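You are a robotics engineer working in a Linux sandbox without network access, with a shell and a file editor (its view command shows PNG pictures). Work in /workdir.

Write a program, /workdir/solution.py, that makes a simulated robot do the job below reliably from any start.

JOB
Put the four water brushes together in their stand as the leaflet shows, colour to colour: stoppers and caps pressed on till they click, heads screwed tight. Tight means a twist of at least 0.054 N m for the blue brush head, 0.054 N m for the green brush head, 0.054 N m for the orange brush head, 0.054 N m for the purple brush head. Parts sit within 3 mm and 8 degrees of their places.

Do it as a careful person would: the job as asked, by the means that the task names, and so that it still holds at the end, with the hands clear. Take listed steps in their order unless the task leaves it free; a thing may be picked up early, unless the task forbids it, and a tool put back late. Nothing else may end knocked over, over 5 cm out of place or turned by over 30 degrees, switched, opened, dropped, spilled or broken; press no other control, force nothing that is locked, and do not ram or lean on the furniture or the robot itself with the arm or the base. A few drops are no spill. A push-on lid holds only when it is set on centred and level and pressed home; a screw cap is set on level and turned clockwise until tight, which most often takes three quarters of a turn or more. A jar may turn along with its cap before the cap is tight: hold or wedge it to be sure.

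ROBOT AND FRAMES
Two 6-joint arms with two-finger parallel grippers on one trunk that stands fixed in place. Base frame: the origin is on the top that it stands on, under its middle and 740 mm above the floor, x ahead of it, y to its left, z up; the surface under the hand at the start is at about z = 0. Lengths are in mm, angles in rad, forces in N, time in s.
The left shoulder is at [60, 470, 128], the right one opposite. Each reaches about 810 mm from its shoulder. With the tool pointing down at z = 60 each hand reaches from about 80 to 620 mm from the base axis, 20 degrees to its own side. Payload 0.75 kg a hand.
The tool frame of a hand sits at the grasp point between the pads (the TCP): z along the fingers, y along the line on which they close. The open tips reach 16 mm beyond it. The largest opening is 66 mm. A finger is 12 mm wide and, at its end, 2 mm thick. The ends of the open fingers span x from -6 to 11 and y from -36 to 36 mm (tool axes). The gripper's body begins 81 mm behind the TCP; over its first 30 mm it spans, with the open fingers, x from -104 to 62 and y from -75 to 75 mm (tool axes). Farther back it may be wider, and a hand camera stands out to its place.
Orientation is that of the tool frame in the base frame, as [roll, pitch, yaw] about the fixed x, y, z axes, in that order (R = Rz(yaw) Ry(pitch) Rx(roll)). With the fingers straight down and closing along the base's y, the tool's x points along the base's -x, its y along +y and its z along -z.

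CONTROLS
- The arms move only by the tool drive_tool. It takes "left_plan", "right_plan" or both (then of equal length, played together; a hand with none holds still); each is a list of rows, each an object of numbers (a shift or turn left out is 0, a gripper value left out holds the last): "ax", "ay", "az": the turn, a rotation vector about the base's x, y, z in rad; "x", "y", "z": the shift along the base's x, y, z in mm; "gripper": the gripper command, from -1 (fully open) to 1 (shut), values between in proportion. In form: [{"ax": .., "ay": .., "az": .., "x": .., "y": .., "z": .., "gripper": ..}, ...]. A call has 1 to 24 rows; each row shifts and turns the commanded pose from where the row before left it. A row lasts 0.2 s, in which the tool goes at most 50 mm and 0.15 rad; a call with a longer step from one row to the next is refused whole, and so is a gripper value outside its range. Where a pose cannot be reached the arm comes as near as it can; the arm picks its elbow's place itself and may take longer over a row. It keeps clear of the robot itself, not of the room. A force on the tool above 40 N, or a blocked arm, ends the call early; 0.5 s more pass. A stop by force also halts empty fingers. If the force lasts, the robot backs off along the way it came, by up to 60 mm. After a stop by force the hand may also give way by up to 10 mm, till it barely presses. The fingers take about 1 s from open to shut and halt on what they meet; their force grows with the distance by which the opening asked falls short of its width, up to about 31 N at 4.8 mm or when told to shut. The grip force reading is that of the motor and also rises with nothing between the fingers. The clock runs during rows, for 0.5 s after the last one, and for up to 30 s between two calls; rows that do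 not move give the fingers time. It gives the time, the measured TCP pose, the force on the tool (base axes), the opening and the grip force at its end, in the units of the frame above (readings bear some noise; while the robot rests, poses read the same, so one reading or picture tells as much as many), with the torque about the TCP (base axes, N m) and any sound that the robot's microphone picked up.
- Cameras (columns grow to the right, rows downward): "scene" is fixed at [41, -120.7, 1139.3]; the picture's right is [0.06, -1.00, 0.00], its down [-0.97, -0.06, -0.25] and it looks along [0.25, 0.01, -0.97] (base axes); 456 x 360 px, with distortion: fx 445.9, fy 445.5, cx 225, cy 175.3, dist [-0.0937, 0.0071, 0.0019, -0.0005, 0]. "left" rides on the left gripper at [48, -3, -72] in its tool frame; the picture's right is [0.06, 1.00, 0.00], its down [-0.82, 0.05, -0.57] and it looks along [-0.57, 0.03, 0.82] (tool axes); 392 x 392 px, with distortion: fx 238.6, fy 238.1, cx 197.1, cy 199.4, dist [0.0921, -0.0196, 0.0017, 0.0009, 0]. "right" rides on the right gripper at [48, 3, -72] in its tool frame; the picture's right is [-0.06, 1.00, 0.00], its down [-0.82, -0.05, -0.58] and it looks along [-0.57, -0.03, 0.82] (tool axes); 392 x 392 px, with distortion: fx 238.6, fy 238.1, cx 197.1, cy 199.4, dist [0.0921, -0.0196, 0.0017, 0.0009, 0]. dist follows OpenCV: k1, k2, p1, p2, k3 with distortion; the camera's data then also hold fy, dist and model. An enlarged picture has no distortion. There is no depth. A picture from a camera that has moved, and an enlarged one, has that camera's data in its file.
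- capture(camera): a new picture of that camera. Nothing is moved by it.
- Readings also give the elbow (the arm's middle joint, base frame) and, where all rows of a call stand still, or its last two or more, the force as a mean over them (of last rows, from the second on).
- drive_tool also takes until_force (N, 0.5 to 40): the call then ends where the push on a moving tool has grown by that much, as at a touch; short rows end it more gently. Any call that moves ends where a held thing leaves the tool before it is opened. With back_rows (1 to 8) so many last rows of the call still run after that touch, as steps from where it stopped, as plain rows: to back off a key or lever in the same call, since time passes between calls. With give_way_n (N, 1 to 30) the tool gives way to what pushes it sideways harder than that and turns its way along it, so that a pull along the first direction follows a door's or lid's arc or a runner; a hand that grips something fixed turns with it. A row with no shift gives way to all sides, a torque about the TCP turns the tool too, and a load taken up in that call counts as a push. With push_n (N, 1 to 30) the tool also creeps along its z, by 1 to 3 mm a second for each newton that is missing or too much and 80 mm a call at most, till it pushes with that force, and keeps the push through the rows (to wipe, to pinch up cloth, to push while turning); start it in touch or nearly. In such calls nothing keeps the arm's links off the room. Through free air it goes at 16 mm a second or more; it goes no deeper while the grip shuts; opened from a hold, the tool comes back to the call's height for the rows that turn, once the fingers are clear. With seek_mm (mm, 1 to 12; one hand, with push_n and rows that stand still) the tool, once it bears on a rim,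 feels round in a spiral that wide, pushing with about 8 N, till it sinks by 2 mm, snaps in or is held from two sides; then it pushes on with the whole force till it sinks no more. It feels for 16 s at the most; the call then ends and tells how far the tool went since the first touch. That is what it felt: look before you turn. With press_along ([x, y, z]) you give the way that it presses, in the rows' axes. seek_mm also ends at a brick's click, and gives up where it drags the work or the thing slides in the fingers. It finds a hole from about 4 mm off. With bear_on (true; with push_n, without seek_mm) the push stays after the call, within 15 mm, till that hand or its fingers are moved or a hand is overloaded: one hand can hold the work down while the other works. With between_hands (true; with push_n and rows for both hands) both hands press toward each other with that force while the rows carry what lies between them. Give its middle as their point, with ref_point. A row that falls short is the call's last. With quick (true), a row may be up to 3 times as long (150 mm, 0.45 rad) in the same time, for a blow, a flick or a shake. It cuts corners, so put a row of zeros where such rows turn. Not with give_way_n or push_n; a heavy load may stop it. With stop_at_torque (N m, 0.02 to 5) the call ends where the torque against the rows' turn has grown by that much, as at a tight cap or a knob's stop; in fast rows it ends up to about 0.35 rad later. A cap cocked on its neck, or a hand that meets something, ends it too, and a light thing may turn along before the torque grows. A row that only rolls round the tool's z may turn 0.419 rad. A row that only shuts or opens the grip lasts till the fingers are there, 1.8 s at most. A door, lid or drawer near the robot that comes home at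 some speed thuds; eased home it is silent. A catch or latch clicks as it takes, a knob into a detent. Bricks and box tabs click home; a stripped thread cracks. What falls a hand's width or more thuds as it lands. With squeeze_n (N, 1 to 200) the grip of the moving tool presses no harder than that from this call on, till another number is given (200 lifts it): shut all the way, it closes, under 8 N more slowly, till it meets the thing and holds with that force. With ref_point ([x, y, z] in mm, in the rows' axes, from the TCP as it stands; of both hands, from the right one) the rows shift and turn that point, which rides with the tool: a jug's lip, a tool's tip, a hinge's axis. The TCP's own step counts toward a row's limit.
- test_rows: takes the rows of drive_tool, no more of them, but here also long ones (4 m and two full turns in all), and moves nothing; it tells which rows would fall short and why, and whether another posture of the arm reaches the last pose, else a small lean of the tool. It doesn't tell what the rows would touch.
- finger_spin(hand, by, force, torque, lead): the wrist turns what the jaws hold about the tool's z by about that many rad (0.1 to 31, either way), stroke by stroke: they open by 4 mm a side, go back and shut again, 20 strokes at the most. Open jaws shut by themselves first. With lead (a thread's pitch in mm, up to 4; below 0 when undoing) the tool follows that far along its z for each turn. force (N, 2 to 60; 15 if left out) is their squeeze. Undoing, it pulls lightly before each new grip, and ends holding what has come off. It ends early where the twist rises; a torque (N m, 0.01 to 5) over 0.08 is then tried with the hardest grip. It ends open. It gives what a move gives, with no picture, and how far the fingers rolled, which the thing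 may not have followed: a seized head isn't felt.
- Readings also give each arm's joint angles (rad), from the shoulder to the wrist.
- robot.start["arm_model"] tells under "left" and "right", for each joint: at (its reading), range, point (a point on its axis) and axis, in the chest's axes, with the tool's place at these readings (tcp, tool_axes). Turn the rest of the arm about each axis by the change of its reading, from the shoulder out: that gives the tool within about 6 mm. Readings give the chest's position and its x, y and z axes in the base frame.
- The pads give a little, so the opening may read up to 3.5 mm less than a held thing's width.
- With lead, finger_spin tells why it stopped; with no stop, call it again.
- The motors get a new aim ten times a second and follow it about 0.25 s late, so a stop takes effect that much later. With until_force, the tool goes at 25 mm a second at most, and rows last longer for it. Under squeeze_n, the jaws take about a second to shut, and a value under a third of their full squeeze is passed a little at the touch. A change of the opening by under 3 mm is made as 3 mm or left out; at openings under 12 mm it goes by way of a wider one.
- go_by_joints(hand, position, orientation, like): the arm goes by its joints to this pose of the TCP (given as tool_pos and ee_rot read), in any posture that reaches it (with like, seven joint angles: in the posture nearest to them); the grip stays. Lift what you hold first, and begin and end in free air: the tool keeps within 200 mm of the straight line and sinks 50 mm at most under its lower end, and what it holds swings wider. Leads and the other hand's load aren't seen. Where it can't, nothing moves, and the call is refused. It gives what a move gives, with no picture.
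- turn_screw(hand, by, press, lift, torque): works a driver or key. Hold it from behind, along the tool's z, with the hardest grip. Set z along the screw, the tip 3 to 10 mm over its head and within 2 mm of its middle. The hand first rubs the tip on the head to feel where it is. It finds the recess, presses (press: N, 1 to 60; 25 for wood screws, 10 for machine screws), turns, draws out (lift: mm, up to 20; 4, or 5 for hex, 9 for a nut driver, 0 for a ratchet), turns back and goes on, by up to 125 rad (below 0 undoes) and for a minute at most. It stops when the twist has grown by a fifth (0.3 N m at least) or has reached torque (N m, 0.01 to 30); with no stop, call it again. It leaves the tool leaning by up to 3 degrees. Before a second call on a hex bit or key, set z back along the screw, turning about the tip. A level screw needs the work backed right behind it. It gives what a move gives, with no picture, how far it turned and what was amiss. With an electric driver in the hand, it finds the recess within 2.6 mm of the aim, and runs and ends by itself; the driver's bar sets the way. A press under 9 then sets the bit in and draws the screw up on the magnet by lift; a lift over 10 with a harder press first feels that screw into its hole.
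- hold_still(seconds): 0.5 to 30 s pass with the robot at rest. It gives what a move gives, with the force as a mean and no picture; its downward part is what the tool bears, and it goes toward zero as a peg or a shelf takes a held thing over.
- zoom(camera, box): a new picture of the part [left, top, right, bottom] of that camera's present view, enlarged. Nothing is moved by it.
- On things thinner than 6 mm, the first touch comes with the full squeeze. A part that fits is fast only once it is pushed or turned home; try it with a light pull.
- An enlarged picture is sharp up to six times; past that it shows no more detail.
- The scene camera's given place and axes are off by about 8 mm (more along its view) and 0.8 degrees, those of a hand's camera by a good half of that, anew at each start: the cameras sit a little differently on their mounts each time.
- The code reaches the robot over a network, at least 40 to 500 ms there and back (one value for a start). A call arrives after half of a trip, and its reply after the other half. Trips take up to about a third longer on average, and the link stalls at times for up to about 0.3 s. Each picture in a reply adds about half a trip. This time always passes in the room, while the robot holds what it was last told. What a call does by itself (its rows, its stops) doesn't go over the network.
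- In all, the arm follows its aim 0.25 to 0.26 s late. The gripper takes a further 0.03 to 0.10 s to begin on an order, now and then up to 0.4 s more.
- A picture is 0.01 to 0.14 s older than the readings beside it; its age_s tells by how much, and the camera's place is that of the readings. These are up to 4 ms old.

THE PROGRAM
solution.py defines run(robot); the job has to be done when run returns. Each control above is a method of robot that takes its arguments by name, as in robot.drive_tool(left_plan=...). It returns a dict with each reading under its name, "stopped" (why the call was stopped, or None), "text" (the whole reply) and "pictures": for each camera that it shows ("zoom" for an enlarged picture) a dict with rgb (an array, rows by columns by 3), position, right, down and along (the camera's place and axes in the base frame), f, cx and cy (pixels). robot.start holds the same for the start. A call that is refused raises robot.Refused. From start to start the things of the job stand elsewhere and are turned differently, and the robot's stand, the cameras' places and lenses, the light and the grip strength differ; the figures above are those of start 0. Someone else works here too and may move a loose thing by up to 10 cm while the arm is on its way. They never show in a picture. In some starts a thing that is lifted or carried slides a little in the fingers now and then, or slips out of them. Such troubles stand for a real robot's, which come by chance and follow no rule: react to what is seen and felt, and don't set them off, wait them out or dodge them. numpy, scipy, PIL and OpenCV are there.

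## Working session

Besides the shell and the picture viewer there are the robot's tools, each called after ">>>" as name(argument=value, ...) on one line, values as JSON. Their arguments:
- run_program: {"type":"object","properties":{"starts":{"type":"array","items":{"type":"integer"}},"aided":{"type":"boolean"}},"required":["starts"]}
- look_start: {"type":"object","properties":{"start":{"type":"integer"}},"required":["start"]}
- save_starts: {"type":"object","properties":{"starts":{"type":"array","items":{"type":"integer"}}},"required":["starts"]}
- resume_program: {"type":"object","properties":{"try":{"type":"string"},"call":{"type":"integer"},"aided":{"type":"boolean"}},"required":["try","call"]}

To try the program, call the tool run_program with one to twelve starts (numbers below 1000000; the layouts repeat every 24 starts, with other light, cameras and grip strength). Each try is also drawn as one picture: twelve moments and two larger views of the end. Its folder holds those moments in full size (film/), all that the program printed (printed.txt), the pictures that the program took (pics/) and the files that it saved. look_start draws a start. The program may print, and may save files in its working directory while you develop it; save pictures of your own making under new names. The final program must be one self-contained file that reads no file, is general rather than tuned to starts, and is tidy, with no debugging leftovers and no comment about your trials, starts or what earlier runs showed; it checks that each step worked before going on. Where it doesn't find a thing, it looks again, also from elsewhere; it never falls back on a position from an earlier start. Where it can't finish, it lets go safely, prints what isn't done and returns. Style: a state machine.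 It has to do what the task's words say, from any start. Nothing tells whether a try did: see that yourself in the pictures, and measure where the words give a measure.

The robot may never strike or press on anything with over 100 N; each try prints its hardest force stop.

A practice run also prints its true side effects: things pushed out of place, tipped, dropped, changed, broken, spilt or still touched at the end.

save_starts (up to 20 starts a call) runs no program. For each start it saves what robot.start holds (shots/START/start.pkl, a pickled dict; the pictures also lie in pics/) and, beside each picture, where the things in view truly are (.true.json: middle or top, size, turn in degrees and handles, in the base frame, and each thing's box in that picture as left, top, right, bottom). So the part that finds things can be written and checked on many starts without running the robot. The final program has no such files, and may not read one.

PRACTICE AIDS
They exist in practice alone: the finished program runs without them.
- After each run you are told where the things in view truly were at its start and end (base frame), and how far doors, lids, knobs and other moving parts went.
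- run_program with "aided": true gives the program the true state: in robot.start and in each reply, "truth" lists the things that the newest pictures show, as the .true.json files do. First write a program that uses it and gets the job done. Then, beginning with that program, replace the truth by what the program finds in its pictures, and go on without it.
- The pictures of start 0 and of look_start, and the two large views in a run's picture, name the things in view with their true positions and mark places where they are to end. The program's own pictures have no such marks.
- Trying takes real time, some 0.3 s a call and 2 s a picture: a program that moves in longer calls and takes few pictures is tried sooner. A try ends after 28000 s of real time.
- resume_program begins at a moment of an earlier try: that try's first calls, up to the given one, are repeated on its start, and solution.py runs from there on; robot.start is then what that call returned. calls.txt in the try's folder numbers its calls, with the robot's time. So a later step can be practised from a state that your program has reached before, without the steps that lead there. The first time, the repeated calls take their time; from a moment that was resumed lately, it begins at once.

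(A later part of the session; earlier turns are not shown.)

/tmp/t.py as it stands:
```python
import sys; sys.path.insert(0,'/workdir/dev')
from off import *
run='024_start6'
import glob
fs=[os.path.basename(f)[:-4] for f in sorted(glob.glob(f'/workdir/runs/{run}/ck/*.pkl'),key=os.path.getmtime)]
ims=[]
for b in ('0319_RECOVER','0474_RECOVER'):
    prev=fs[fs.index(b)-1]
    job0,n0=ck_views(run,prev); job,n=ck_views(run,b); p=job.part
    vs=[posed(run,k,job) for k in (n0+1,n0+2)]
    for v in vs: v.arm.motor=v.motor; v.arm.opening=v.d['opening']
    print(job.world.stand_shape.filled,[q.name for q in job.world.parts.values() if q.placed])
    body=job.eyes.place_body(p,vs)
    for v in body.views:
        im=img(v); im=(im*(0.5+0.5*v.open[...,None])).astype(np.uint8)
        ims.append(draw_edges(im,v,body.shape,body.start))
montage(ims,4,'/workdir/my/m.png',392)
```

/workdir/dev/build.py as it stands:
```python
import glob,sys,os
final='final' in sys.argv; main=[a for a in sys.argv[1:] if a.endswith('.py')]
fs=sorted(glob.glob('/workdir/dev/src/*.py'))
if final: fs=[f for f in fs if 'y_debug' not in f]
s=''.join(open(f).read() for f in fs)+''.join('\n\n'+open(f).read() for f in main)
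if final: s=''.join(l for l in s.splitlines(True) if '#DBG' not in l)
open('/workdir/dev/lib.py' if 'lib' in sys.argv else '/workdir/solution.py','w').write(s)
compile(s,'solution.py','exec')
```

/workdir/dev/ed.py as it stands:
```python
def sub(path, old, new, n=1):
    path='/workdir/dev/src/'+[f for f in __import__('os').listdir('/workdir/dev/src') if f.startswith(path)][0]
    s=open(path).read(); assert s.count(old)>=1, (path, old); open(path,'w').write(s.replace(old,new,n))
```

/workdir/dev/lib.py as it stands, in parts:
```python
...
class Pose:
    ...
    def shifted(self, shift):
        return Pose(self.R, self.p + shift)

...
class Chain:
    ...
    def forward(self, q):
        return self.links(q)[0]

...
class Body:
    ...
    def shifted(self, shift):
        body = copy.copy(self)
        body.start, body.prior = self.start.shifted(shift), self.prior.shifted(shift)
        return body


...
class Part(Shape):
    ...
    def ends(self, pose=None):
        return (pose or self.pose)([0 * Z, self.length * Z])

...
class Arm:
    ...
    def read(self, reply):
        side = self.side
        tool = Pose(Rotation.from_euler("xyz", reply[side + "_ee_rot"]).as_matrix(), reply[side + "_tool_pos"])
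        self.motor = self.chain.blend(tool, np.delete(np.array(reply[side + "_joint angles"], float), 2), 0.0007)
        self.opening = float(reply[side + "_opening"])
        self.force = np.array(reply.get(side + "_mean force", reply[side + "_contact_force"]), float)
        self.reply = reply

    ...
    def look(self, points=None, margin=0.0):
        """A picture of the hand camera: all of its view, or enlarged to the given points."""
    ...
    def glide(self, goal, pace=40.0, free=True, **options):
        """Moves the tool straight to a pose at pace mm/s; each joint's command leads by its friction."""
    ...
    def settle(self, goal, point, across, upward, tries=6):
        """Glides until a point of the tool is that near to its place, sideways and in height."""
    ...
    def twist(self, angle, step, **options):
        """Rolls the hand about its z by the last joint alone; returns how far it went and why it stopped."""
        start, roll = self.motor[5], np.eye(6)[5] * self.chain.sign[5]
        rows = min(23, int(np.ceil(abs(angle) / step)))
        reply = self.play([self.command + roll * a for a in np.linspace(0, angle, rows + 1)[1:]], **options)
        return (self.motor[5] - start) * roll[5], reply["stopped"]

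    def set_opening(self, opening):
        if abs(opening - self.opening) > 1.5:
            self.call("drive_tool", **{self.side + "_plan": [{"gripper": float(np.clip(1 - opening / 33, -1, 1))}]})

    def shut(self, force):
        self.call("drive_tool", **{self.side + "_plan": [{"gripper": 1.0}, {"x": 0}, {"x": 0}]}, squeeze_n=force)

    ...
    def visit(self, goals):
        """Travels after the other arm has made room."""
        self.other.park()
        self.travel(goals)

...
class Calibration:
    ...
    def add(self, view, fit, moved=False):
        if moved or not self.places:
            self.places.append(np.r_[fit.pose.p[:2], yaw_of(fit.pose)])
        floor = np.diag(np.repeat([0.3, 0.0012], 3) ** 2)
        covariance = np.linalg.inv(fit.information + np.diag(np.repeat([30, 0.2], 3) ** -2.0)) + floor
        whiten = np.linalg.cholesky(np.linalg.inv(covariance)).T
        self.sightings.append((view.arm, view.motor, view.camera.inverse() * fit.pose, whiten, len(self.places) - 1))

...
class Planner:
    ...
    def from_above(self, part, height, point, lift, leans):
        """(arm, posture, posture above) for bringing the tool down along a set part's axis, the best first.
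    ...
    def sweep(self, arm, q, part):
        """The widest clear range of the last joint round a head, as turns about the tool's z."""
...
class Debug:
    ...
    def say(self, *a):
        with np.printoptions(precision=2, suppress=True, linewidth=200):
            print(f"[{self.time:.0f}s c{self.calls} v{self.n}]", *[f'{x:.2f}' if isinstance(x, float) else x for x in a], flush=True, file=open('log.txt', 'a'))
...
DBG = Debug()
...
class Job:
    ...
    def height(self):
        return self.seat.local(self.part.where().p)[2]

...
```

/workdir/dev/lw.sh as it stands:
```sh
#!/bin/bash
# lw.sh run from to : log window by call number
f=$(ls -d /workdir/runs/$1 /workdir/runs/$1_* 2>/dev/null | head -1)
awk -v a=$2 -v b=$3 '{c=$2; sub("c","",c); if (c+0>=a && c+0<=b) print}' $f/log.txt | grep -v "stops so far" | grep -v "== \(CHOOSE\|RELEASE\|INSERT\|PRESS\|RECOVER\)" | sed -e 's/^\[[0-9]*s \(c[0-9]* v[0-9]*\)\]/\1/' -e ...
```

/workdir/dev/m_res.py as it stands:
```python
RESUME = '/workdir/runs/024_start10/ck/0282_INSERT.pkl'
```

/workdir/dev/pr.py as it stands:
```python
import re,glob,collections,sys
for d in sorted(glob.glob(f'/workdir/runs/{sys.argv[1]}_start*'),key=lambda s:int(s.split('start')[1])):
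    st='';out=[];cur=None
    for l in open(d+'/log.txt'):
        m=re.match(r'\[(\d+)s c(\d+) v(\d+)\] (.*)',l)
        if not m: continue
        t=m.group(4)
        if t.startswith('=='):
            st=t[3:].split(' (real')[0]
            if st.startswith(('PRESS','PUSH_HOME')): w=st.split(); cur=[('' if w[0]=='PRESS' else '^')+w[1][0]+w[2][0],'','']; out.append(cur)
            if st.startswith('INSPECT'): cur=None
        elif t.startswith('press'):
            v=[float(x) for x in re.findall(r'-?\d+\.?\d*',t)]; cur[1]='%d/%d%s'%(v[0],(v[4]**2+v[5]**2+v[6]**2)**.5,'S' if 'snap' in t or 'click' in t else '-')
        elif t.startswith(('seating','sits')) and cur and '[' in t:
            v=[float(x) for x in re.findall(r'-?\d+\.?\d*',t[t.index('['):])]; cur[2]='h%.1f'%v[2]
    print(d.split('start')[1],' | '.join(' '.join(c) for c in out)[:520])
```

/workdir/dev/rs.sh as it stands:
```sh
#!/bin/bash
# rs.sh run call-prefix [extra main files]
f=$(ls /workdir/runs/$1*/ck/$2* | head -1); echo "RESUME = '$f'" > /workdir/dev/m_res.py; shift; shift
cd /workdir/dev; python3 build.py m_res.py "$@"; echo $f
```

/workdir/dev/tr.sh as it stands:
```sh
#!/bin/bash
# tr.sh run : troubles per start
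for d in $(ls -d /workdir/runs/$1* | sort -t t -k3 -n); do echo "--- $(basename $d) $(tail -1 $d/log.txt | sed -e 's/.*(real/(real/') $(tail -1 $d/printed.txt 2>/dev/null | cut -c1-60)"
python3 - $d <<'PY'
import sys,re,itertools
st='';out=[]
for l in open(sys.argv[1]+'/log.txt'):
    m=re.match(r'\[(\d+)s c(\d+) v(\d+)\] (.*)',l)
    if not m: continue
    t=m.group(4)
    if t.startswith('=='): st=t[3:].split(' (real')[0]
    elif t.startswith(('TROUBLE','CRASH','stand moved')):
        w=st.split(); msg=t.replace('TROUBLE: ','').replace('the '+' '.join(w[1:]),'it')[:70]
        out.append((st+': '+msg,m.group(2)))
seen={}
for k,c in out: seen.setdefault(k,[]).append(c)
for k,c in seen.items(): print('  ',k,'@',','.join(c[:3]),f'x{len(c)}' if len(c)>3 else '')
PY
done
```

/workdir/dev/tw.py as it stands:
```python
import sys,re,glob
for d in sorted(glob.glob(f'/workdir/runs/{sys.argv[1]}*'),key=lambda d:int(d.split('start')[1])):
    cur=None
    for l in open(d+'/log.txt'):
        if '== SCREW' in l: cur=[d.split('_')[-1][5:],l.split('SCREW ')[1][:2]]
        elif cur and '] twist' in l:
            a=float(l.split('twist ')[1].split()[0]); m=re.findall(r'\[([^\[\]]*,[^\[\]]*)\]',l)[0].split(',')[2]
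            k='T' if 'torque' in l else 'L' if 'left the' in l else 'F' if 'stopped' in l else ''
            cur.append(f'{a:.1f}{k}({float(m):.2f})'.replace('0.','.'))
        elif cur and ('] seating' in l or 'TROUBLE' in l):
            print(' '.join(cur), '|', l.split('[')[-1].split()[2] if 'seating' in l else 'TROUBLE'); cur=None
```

View /workdir/my/m.png

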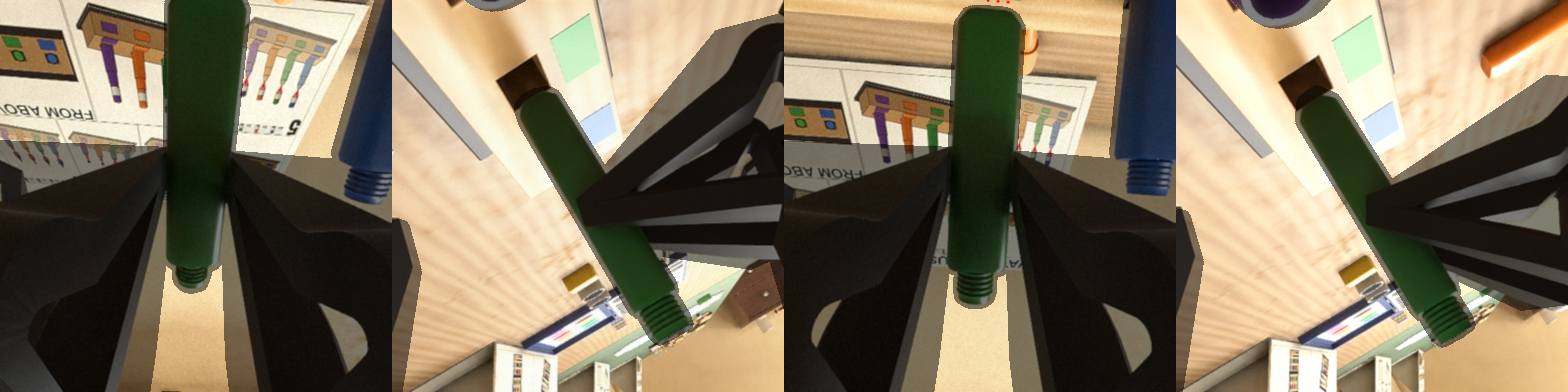

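```bash
cd /workdir/dev; cat > /tmp/e1.py <<'E'
from ed import sub
sub('c_stand','self.filled = set()','self.filled = {}')
sub('c_stand','"""The edges that face a camera and that no barrel hides."""','"""The edges that face a camera and that no brush hides; filled tells how high each brush stands."""')
sub('c_stand','for colour in self.filled:','for colour, top in self.filled.items():')
sub('c_stand','> 14.5) | (points[:, 2] + along * to_eye[:, 2] > 150)','> 13.5) | (points[:, 2] + along * to_eye[:, 2] > top)')
sub('z_job','world.stand_shape.filled.add(part.colour)','world.stand_shape.filled[part.colour] = part.ends()[1][2]')
sub('y_debug','filled = w.stand_shape.filled;','filled = w.stand_shape.filled; filled = filled if isinstance(filled, dict) else {c: 113.0 for c in filled};')
E
PYTHONPATH=. python3 /tmp/e1.py; python3 build.py lib; time python3 bench.py 024 2>&1 | tail -40
```

```text
barrel blue 14 held 0.83 min 0.65 place 0.92 min 0.60
barrel None 52 held 0.89 min 0.79 place 0.84 min 0.00
barrel orange 35 held 0.88 min 0.60 place 0.90 min 0.12
stopper blue 18 held 0.92 min 0.82 place 0.88 min 0.73
stopper None 23 held 0.92 min 0.75 place 0.91 min 0.79
stopper orange 8 held 0.90 min 0.81 place 0.92 min 0.87
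head blue 10 held 0.90 min 0.85 place 0.84 min 0.75
head None 20 held 0.91 min 0.78 place 0.91 min 0.78
head orange 8 held 0.93 min 0.87 place 0.93 min 0.88
cap blue 14 held 0.93 min 0.86 place 0.94 min 0.86
cap None 17 held 0.94 min 0.86 place 0.85 min 0.72
cap orange 5 held 0.93 min 0.81 place 0.85 min 0.81
6 0319_RECOVER green barrel 0.84 166 0.52 25 [-0.5 -0.2 -0.3 -0.4  0.3 -0.4] [0.7 0.7 0.1]
6 0325_RECOVER green barrel 0.85 72 0.00 0 [-0.  -1.7 -0.3 -1.1 -0.2 -0.1] [0. 0. 0.]
6 0347_RECOVER green barrel 0.83 162 0.41 19 [-0.2  0.6  0.1  0.6 -0.  -0.4] [ 1.1  0.8 -0.1]
6 0408_RECOVER orange barrel 0.70 142 0.12 3 [-0.1 -2.4 -9.4 -1.   0.7  3.8] [-0.7 -1.8  0.6]
6 0474_RECOVER green barrel 0.94 202 0.37 19 [-0.3 -0.7 -0.1 -1.  -0.  -0.5] [ 0.6 -0.1  0.2]
6 0496_RECOVER green barrel 0.92 197 0.36 18 [-0.3  0.5 -0.3 -0.1  0.  -0.3] [ 0.7  0.2 -0.1]
6 0518_RECOVER green barrel 0.94 204 0.42 19 [-0.3 -0.  -1.9 -0.1 -0.   0. ] [ 0.7 -0.1  0.1]
6 0566_RECOVER green barrel 0.92 199 0.36 19 [-0.3 -0.3 -0.1 -0.5  0.  -0.8] [0.7 0.1 0.1]
real	0m13.997s
user	0m25.941s
sys	0m0.572s
```

```bash
cd /workdir/dev; sed -i 's/ims.append(draw_edges(im,v,body.shape,body.start))/ims.append(draw_found(v,body.shape,body.start,3,2))/; s/montage(ims,4,.*/montage(ims[1::2],2,"\/workdir\/my\/m.png",784)/' /tmp/t.py; python3 /tmp/t.py
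```

```text
{'purple': 113.0, 'blue': 113.0} ['blue barrel', 'purple barrel']
{'purple': 113.0, 'blue': 113.0} ['blue barrel', 'purple barrel']
```

View /workdir/my/m.png

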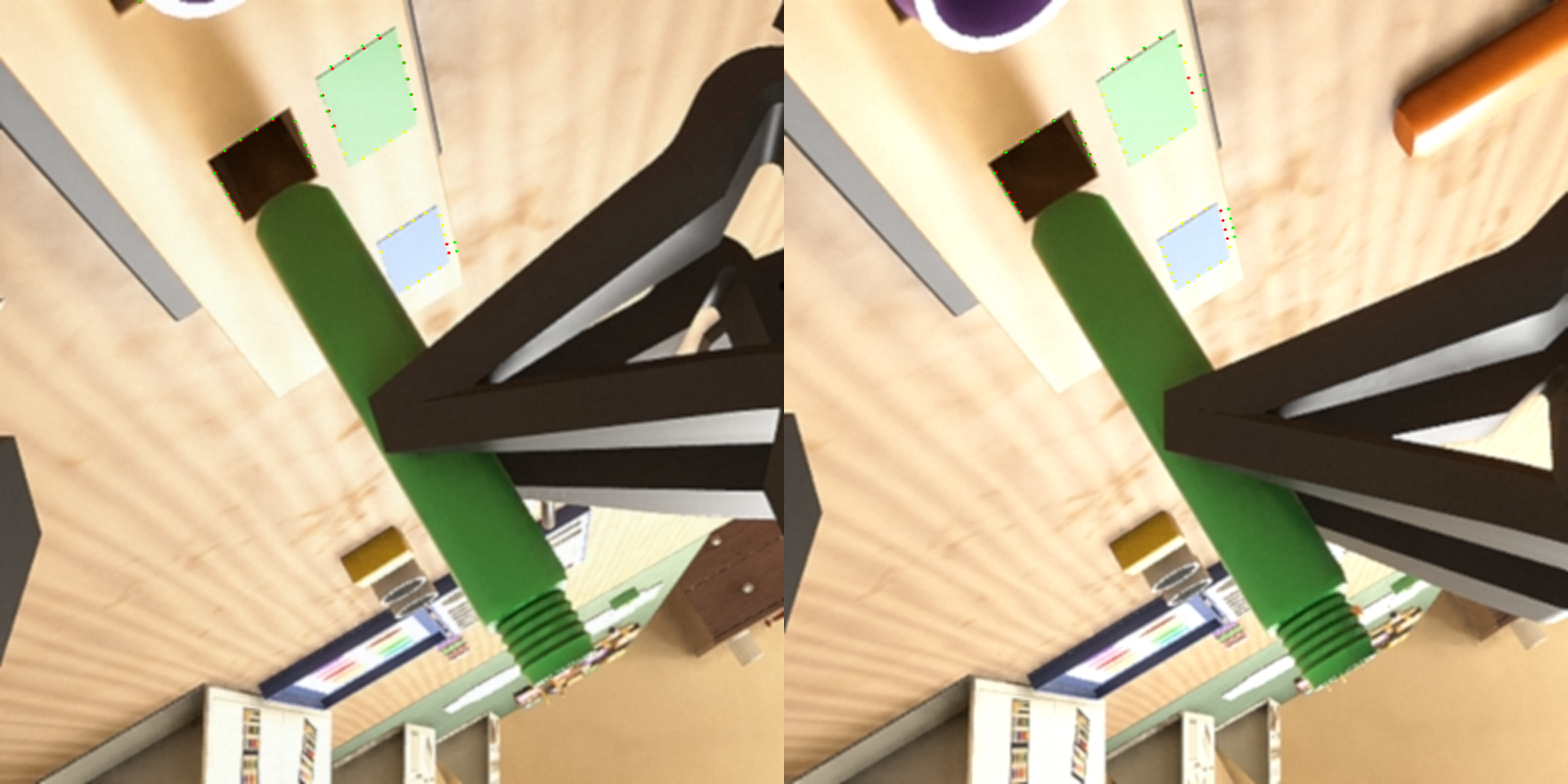

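```bash
cd /workdir/dev; python3 build.py; head -c 300 ../solution.py; grep -c "" ../solution.py; grep -n "^RESUME\|^STOP\|^MAIN" ../solution.py
```

```text
"""Puts four water brushes together in their stand.

Both arms first calibrate themselves on the stand and survey the table. Then each part is
picked up, turned upright, lined up by the hand camera, seated and checked, in the order of
the leaflet: barrels, stoppers, heads, caps. Lengths are in mm, a2423
```

>>> run_program(starts=[1,4,5,6], aided=true)

```text
start 1: the program ran to its end; ended at 1687 s after 1006 calls; force stops 0; side effects: none; picture: runs/026_start1/film.png
truly, at the start (base frame, mm): brush stand middle [190.0, 49.0, 23.0], turned 173.0 degrees; blue brush barrel middle [378.0, 210.0, 8.0], turned -84.0 degrees; green brush barrel middle [449.0, 340.0, 8.0], turned -95.0 degrees; orange brush barrel middle [422.0, 61.0, 8.0], turned -55.0 degrees; purple brush barrel middle [247.0, 249.0, 8.0], turned -65.0 degrees; blue stopper middle [186.0, -357.0, 6.0], turned 179.0 degrees; blue brush head middle [499.0, -299.0, 10.0], turned 169.0 degrees; blue brush cap middle [251.0, -355.0, 19.0], turned 157.0 degrees; green stopper middle [216.0, -314.0, 6.0], turned 56.0 degrees; green brush head middle [266.0, -218.0, 24.0], turned -9.0 degrees; green brush cap middle [287.0, -94.0, 9.0], turned -168.0 degrees; orange stopper middle [116.0, -366.0, 6.0], turned -28.0 degrees; orange brush head middle [189.0, -61.0, 8.0], turned -121.0 degrees; orange brush cap middle [400.0, -422.0, 9.0], turned 32.0 degrees; purple stopper middle [447.0, -92.0, 6.0], turned -107.0 degrees; purple brush head middle [355.0, -231.0, 22.0], turned -179.0 degrees
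truly, at the end (base frame, mm): brush stand middle [190.0, 49.0, 23.0], turned 173.0 degrees; blue brush barrel middle [279.0, 34.0, 65.0], turned 174.0 degrees; green brush barrel middle [219.0, 41.0, 65.0], turned 173.0 degrees; orange brush barrel middle [160.0, 49.0, 65.0], turned 173.0 degrees; purple brush barrel middle [100.0, 56.0, 65.0], turned 173.0 degrees; blue brush head middle [279.0, 34.0, 129.0], turned -39.0 degrees; blue brush cap middle [279.0, 34.0, 150.0], turned -43.0 degrees; green brush head middle [219.0, 41.0, 131.0], turned -96.0 degrees; green brush cap middle [219.0, 41.0, 150.0], turned -174.0 degrees; orange brush head middle [160.0, 49.0, 132.0], turned -59.0 degrees; orange brush cap middle [160.0, 49.0, 150.0], turned 31.0 degrees; purple stopper middle [100.0, 56.0, 113.0], turned -61.0 degrees; purple brush head middle [100.0, 56.0, 133.0], turned -78.0 degrees; purple brush cap middle [100.0, 56.0, 150.0], turned -67.0 degrees; peg board middle [340.0, -275.0, 11.0], turned -90.0 degrees
All four brushes are put together.

start 4: the program ran to its end; ended at 1919 s after 1141 calls; force stops 0; side effects: none; picture: runs/026_start4/film.png
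truly, at the start (base frame, mm): brush stand middle [250.0, -35.0, 23.0], turned -176.0 degrees; blue brush barrel middle [376.0, 202.0, 8.0], turned -83.0 degrees; green brush barrel middle [215.0, 248.0, 8.0], turned -91.0 degrees; orange brush barrel middle [268.0, 55.0, 8.0], turned -99.0 degrees; purple brush barrel middle [277.0, 295.0, 8.0], turned -86.0 degrees; blue brush head middle [239.0, -214.0, 10.0], turned -174.0 degrees; blue brush cap middle [435.0, -107.0, 9.0], turned 44.0 degrees; green brush head middle [437.0, -311.0, 14.0], turned 131.0 degrees; green brush cap middle [413.0, 67.0, 9.0], turned 8.0 degrees; orange brush head middle [405.0, -129.0, 8.0], turned -110.0 degrees; orange brush cap middle [283.0, -353.0, 23.0], turned -158.0 degrees; purple brush head middle [266.0, -431.0, 8.0], turned 164.0 degrees; purple brush cap middle [365.0, -295.0, 23.0], turned 146.0 degrees; blotting block middle [390.0, 455.0, 10.0], turned -84.0 degrees; little water cup middle [390.0, 525.0, 11.0], turned 90.0 degrees; pink eraser middle [310.0, 445.0, 7.0], turned -98.0 degrees
truly, at the end (base frame, mm): brush stand middle [250.0, -35.0, 23.0], turned -176.0 degrees; blue brush barrel middle [340.0, -32.0, 65.0], turned -176.0 degrees; green brush barrel middle [280.0, -37.0, 65.0], turned -180.0 degrees; orange brush barrel middle [221.0, -42.0, 65.0], turned 5.0 degrees; purple brush barrel middle [160.0, -46.0, 65.0], turned -178.0 degrees; blue brush head middle [340.0, -32.0, 129.0], turned -32.0 degrees; blue brush cap middle [340.0, -32.0, 150.0], turned -5.0 degrees; green brush head middle [280.0, -37.0, 131.0], turned 72.0 degrees; green brush cap middle [280.0, -37.0, 150.0], turned 74.0 degrees; orange brush head middle [221.0, -42.0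, 132.0], turned -157.0 degrees; orange brush cap middle [221.0, -42.0, 150.0], turned -56.0 degrees; purple brush head middle [160.0, -46.0, 133.0], turned -80.0 degrees; purple brush cap middle [160.0, -46.0, 150.0], turned -169.0 degrees; pink eraser middle [310.0, 445.0, 7.0], turned -98.0 degrees; blotting block middle [390.0, 455.0, 10.0], turned -84.0 degrees; pocket brush middle [317.0, 552.0, 15.0], turned -90.0 degrees
All four brushes are put together.

start 5: the program ran to its end; ended at 1596 s after 961 calls; force stops 0; side effects: none; picture: runs/026_start5/film.png
truly, at the start (base frame, mm): brush stand middle [352.0, -87.0, 23.0], turned -177.0 degrees; blue brush barrel middle [331.0, 217.0, 8.0], turned -91.0 degrees; green brush barrel middle [221.0, 208.0, 8.0], turned -121.0 degrees; orange brush barrel middle [229.0, 82.0, 8.0], turned -87.0 degrees; purple brush barrel middle [313.0, 302.0, 8.0], turned -90.0 degrees; blue stopper middle [521.0, -227.0, 6.0], turned -29.0 degrees; blue brush head middle [219.0, -209.0, 10.0], turned -23.0 degrees; blue brush cap middle [291.0, -230.0, 23.0], turned -160.0 degrees; green stopper middle [223.0, -305.0, 6.0], turned 168.0 degrees; green brush head middle [306.0, -183.0, 24.0], turned -30.0 degrees; green brush cap middle [384.0, 28.0, 9.0], turned -55.0 degrees; orange stopper middle [396.0, -440.0, 6.0], turned 76.0 degrees; orange brush head middle [361.0, -229.0, 23.0], turned 127.0 degrees; orange brush cap middle [414.0, -307.0, 23.0], turned -18.0 degrees; purple stopper middle [415.0, -393.0, 6.0], turned -120.0 degrees; purple brush head middle [269.0, -381.0, 15.0], turned 166.0 degrees
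truly, at the end (base frame, mm): brush stand middle [352.0, -87.0, 23.0], turned -177.0 degrees; blue brush barrel middle [442.0, -86.0, 65.0], turned -180.0 degrees; green brush barrel middle [382.0, -89.0, 65.0], turned 179.0 degrees; orange brush barrel middle [322.0, -92.0, 65.0], turned 178.0 degrees; purple brush barrel middle [262.0, -96.0, 65.0], turned 178.0 degrees; blue brush head middle [442.0, -86.0, 129.0], turned -101.0 degrees; blue brush cap middle [442.0, -86.0, 150.0], turned -149.0 degrees; green brush head middle [382.0, -89.0, 131.0], turned -73.0 degrees; green brush cap middle [382.0, -89.0, 150.0], turned 78.0 degrees; orange brush head middle [322.0, -92.0, 132.0], turned -72.0 degrees; orange brush cap middle [322.0, -92.0, 150.0], turned -72.0 degrees; purple brush head middle [262.0, -96.0, 133.0], turned 132.0 degrees; purple brush cap middle [262.0, -96.0, 150.0], turned 151.0 degrees; pink eraser middle [310.0, 445.0, 7.0], turned -98.0 degrees; blotting block middle [390.0, 455.0, 10.0], turned -84.0 degrees; pocket brush middle [317.0, 552.0, 15.0], turned -90.0 degrees
All four brushes are put together.

start 6: the program ran to its end; ended at 1916 s after 1130 calls; force stops 0; side effects: none; picture: runs/026_start6/film.png
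truly, at the start (base frame, mm): brush stand middle [346.0, -18.0, 23.0], turned -89.0 degrees; blue brush barrel middle [458.0, 221.0, 8.0], turned -103.0 degrees; green brush barrel middle [210.0, 281.0, 8.0], turned -129.0 degrees; orange brush barrel middle [205.0, 145.0, 8.0], turned -65.0 degrees; purple brush barrel middle [322.0, 302.0, 8.0], turned -107.0 degrees; blue stopper middle [269.0, -31.0, 6.0], turned 67.0 degrees; blue brush head middle [484.0, -320.0, 10.0], turned -137.0 degrees; blue brush cap middle [408.0, -419.0, 9.0], turned 9.0 degrees; green stopper middle [178.0, -147.0, 6.0], turned -135.0 degrees; green brush head middle [444.0, -332.0, 10.0], turned 66.0 degrees; green brush cap middle [464.0, -259.0, 9.0], turned -84.0 degrees; orange brush head middle [449.0, 64.0, 8.0], turned -125.0 degrees; orange brush cap middle [301.0, -303.0, 23.0], turned -46.0 degrees; purple stopper middle [188.0, -101.0, 6.0], turned 115.0 degrees; purple brush head middle [249.0, -93.0, 8.0], turned -74.0 degrees; purple brush cap middle [250.0, -439.0, 9.0], turned -104.0 degrees
truly, at the end (base frame, mm): brush stand middle [345.0, -18.0, 23.0], turned -90.0 degrees; blue brush barrel middle [349.0, 72.0, 65.0], turned -91.0 degrees; green brush barrel middle [349.0, 12.0, 65.0], turned -93.0 degrees; orange brush barrel middle [349.0, -48.0, 65.0], turned -95.0 degrees; purple brush barrel middle [349.0, -108.0, 65.0], turned -92.0 degrees; blue brush head middle [349.0, 72.0, 129.0], turned 179.0 degrees; blue brush cap middle [349.0, 72.0, 150.0], turned -150.0 degrees; green brush head middle [348.0, 12.0, 131.0], turned 93.0 degrees; green brush cap middle [348.0, 12.0, 150.0], turned -142.0 degrees; orange brush head middle [349.0, -48.0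, 132.0], turned 161.0 degrees; orange brush cap middle [349.0, -48.0, 150.0], turned 150.0 degrees; purple brush head middle [349.0, -108.0, 133.0], turned -46.0 degrees; purple brush cap middle [349.0, -108.0, 150.0], turned -46.0 degrees; pink eraser middle [310.0, 445.0, 7.0], turned -98.0 degrees; blotting block middle [390.0, 455.0, 10.0], turned -84.0 degrees; pocket brush middle [317.0, 552.0, 15.0], turned -90.0 degrees
All four brushes are put together.
```

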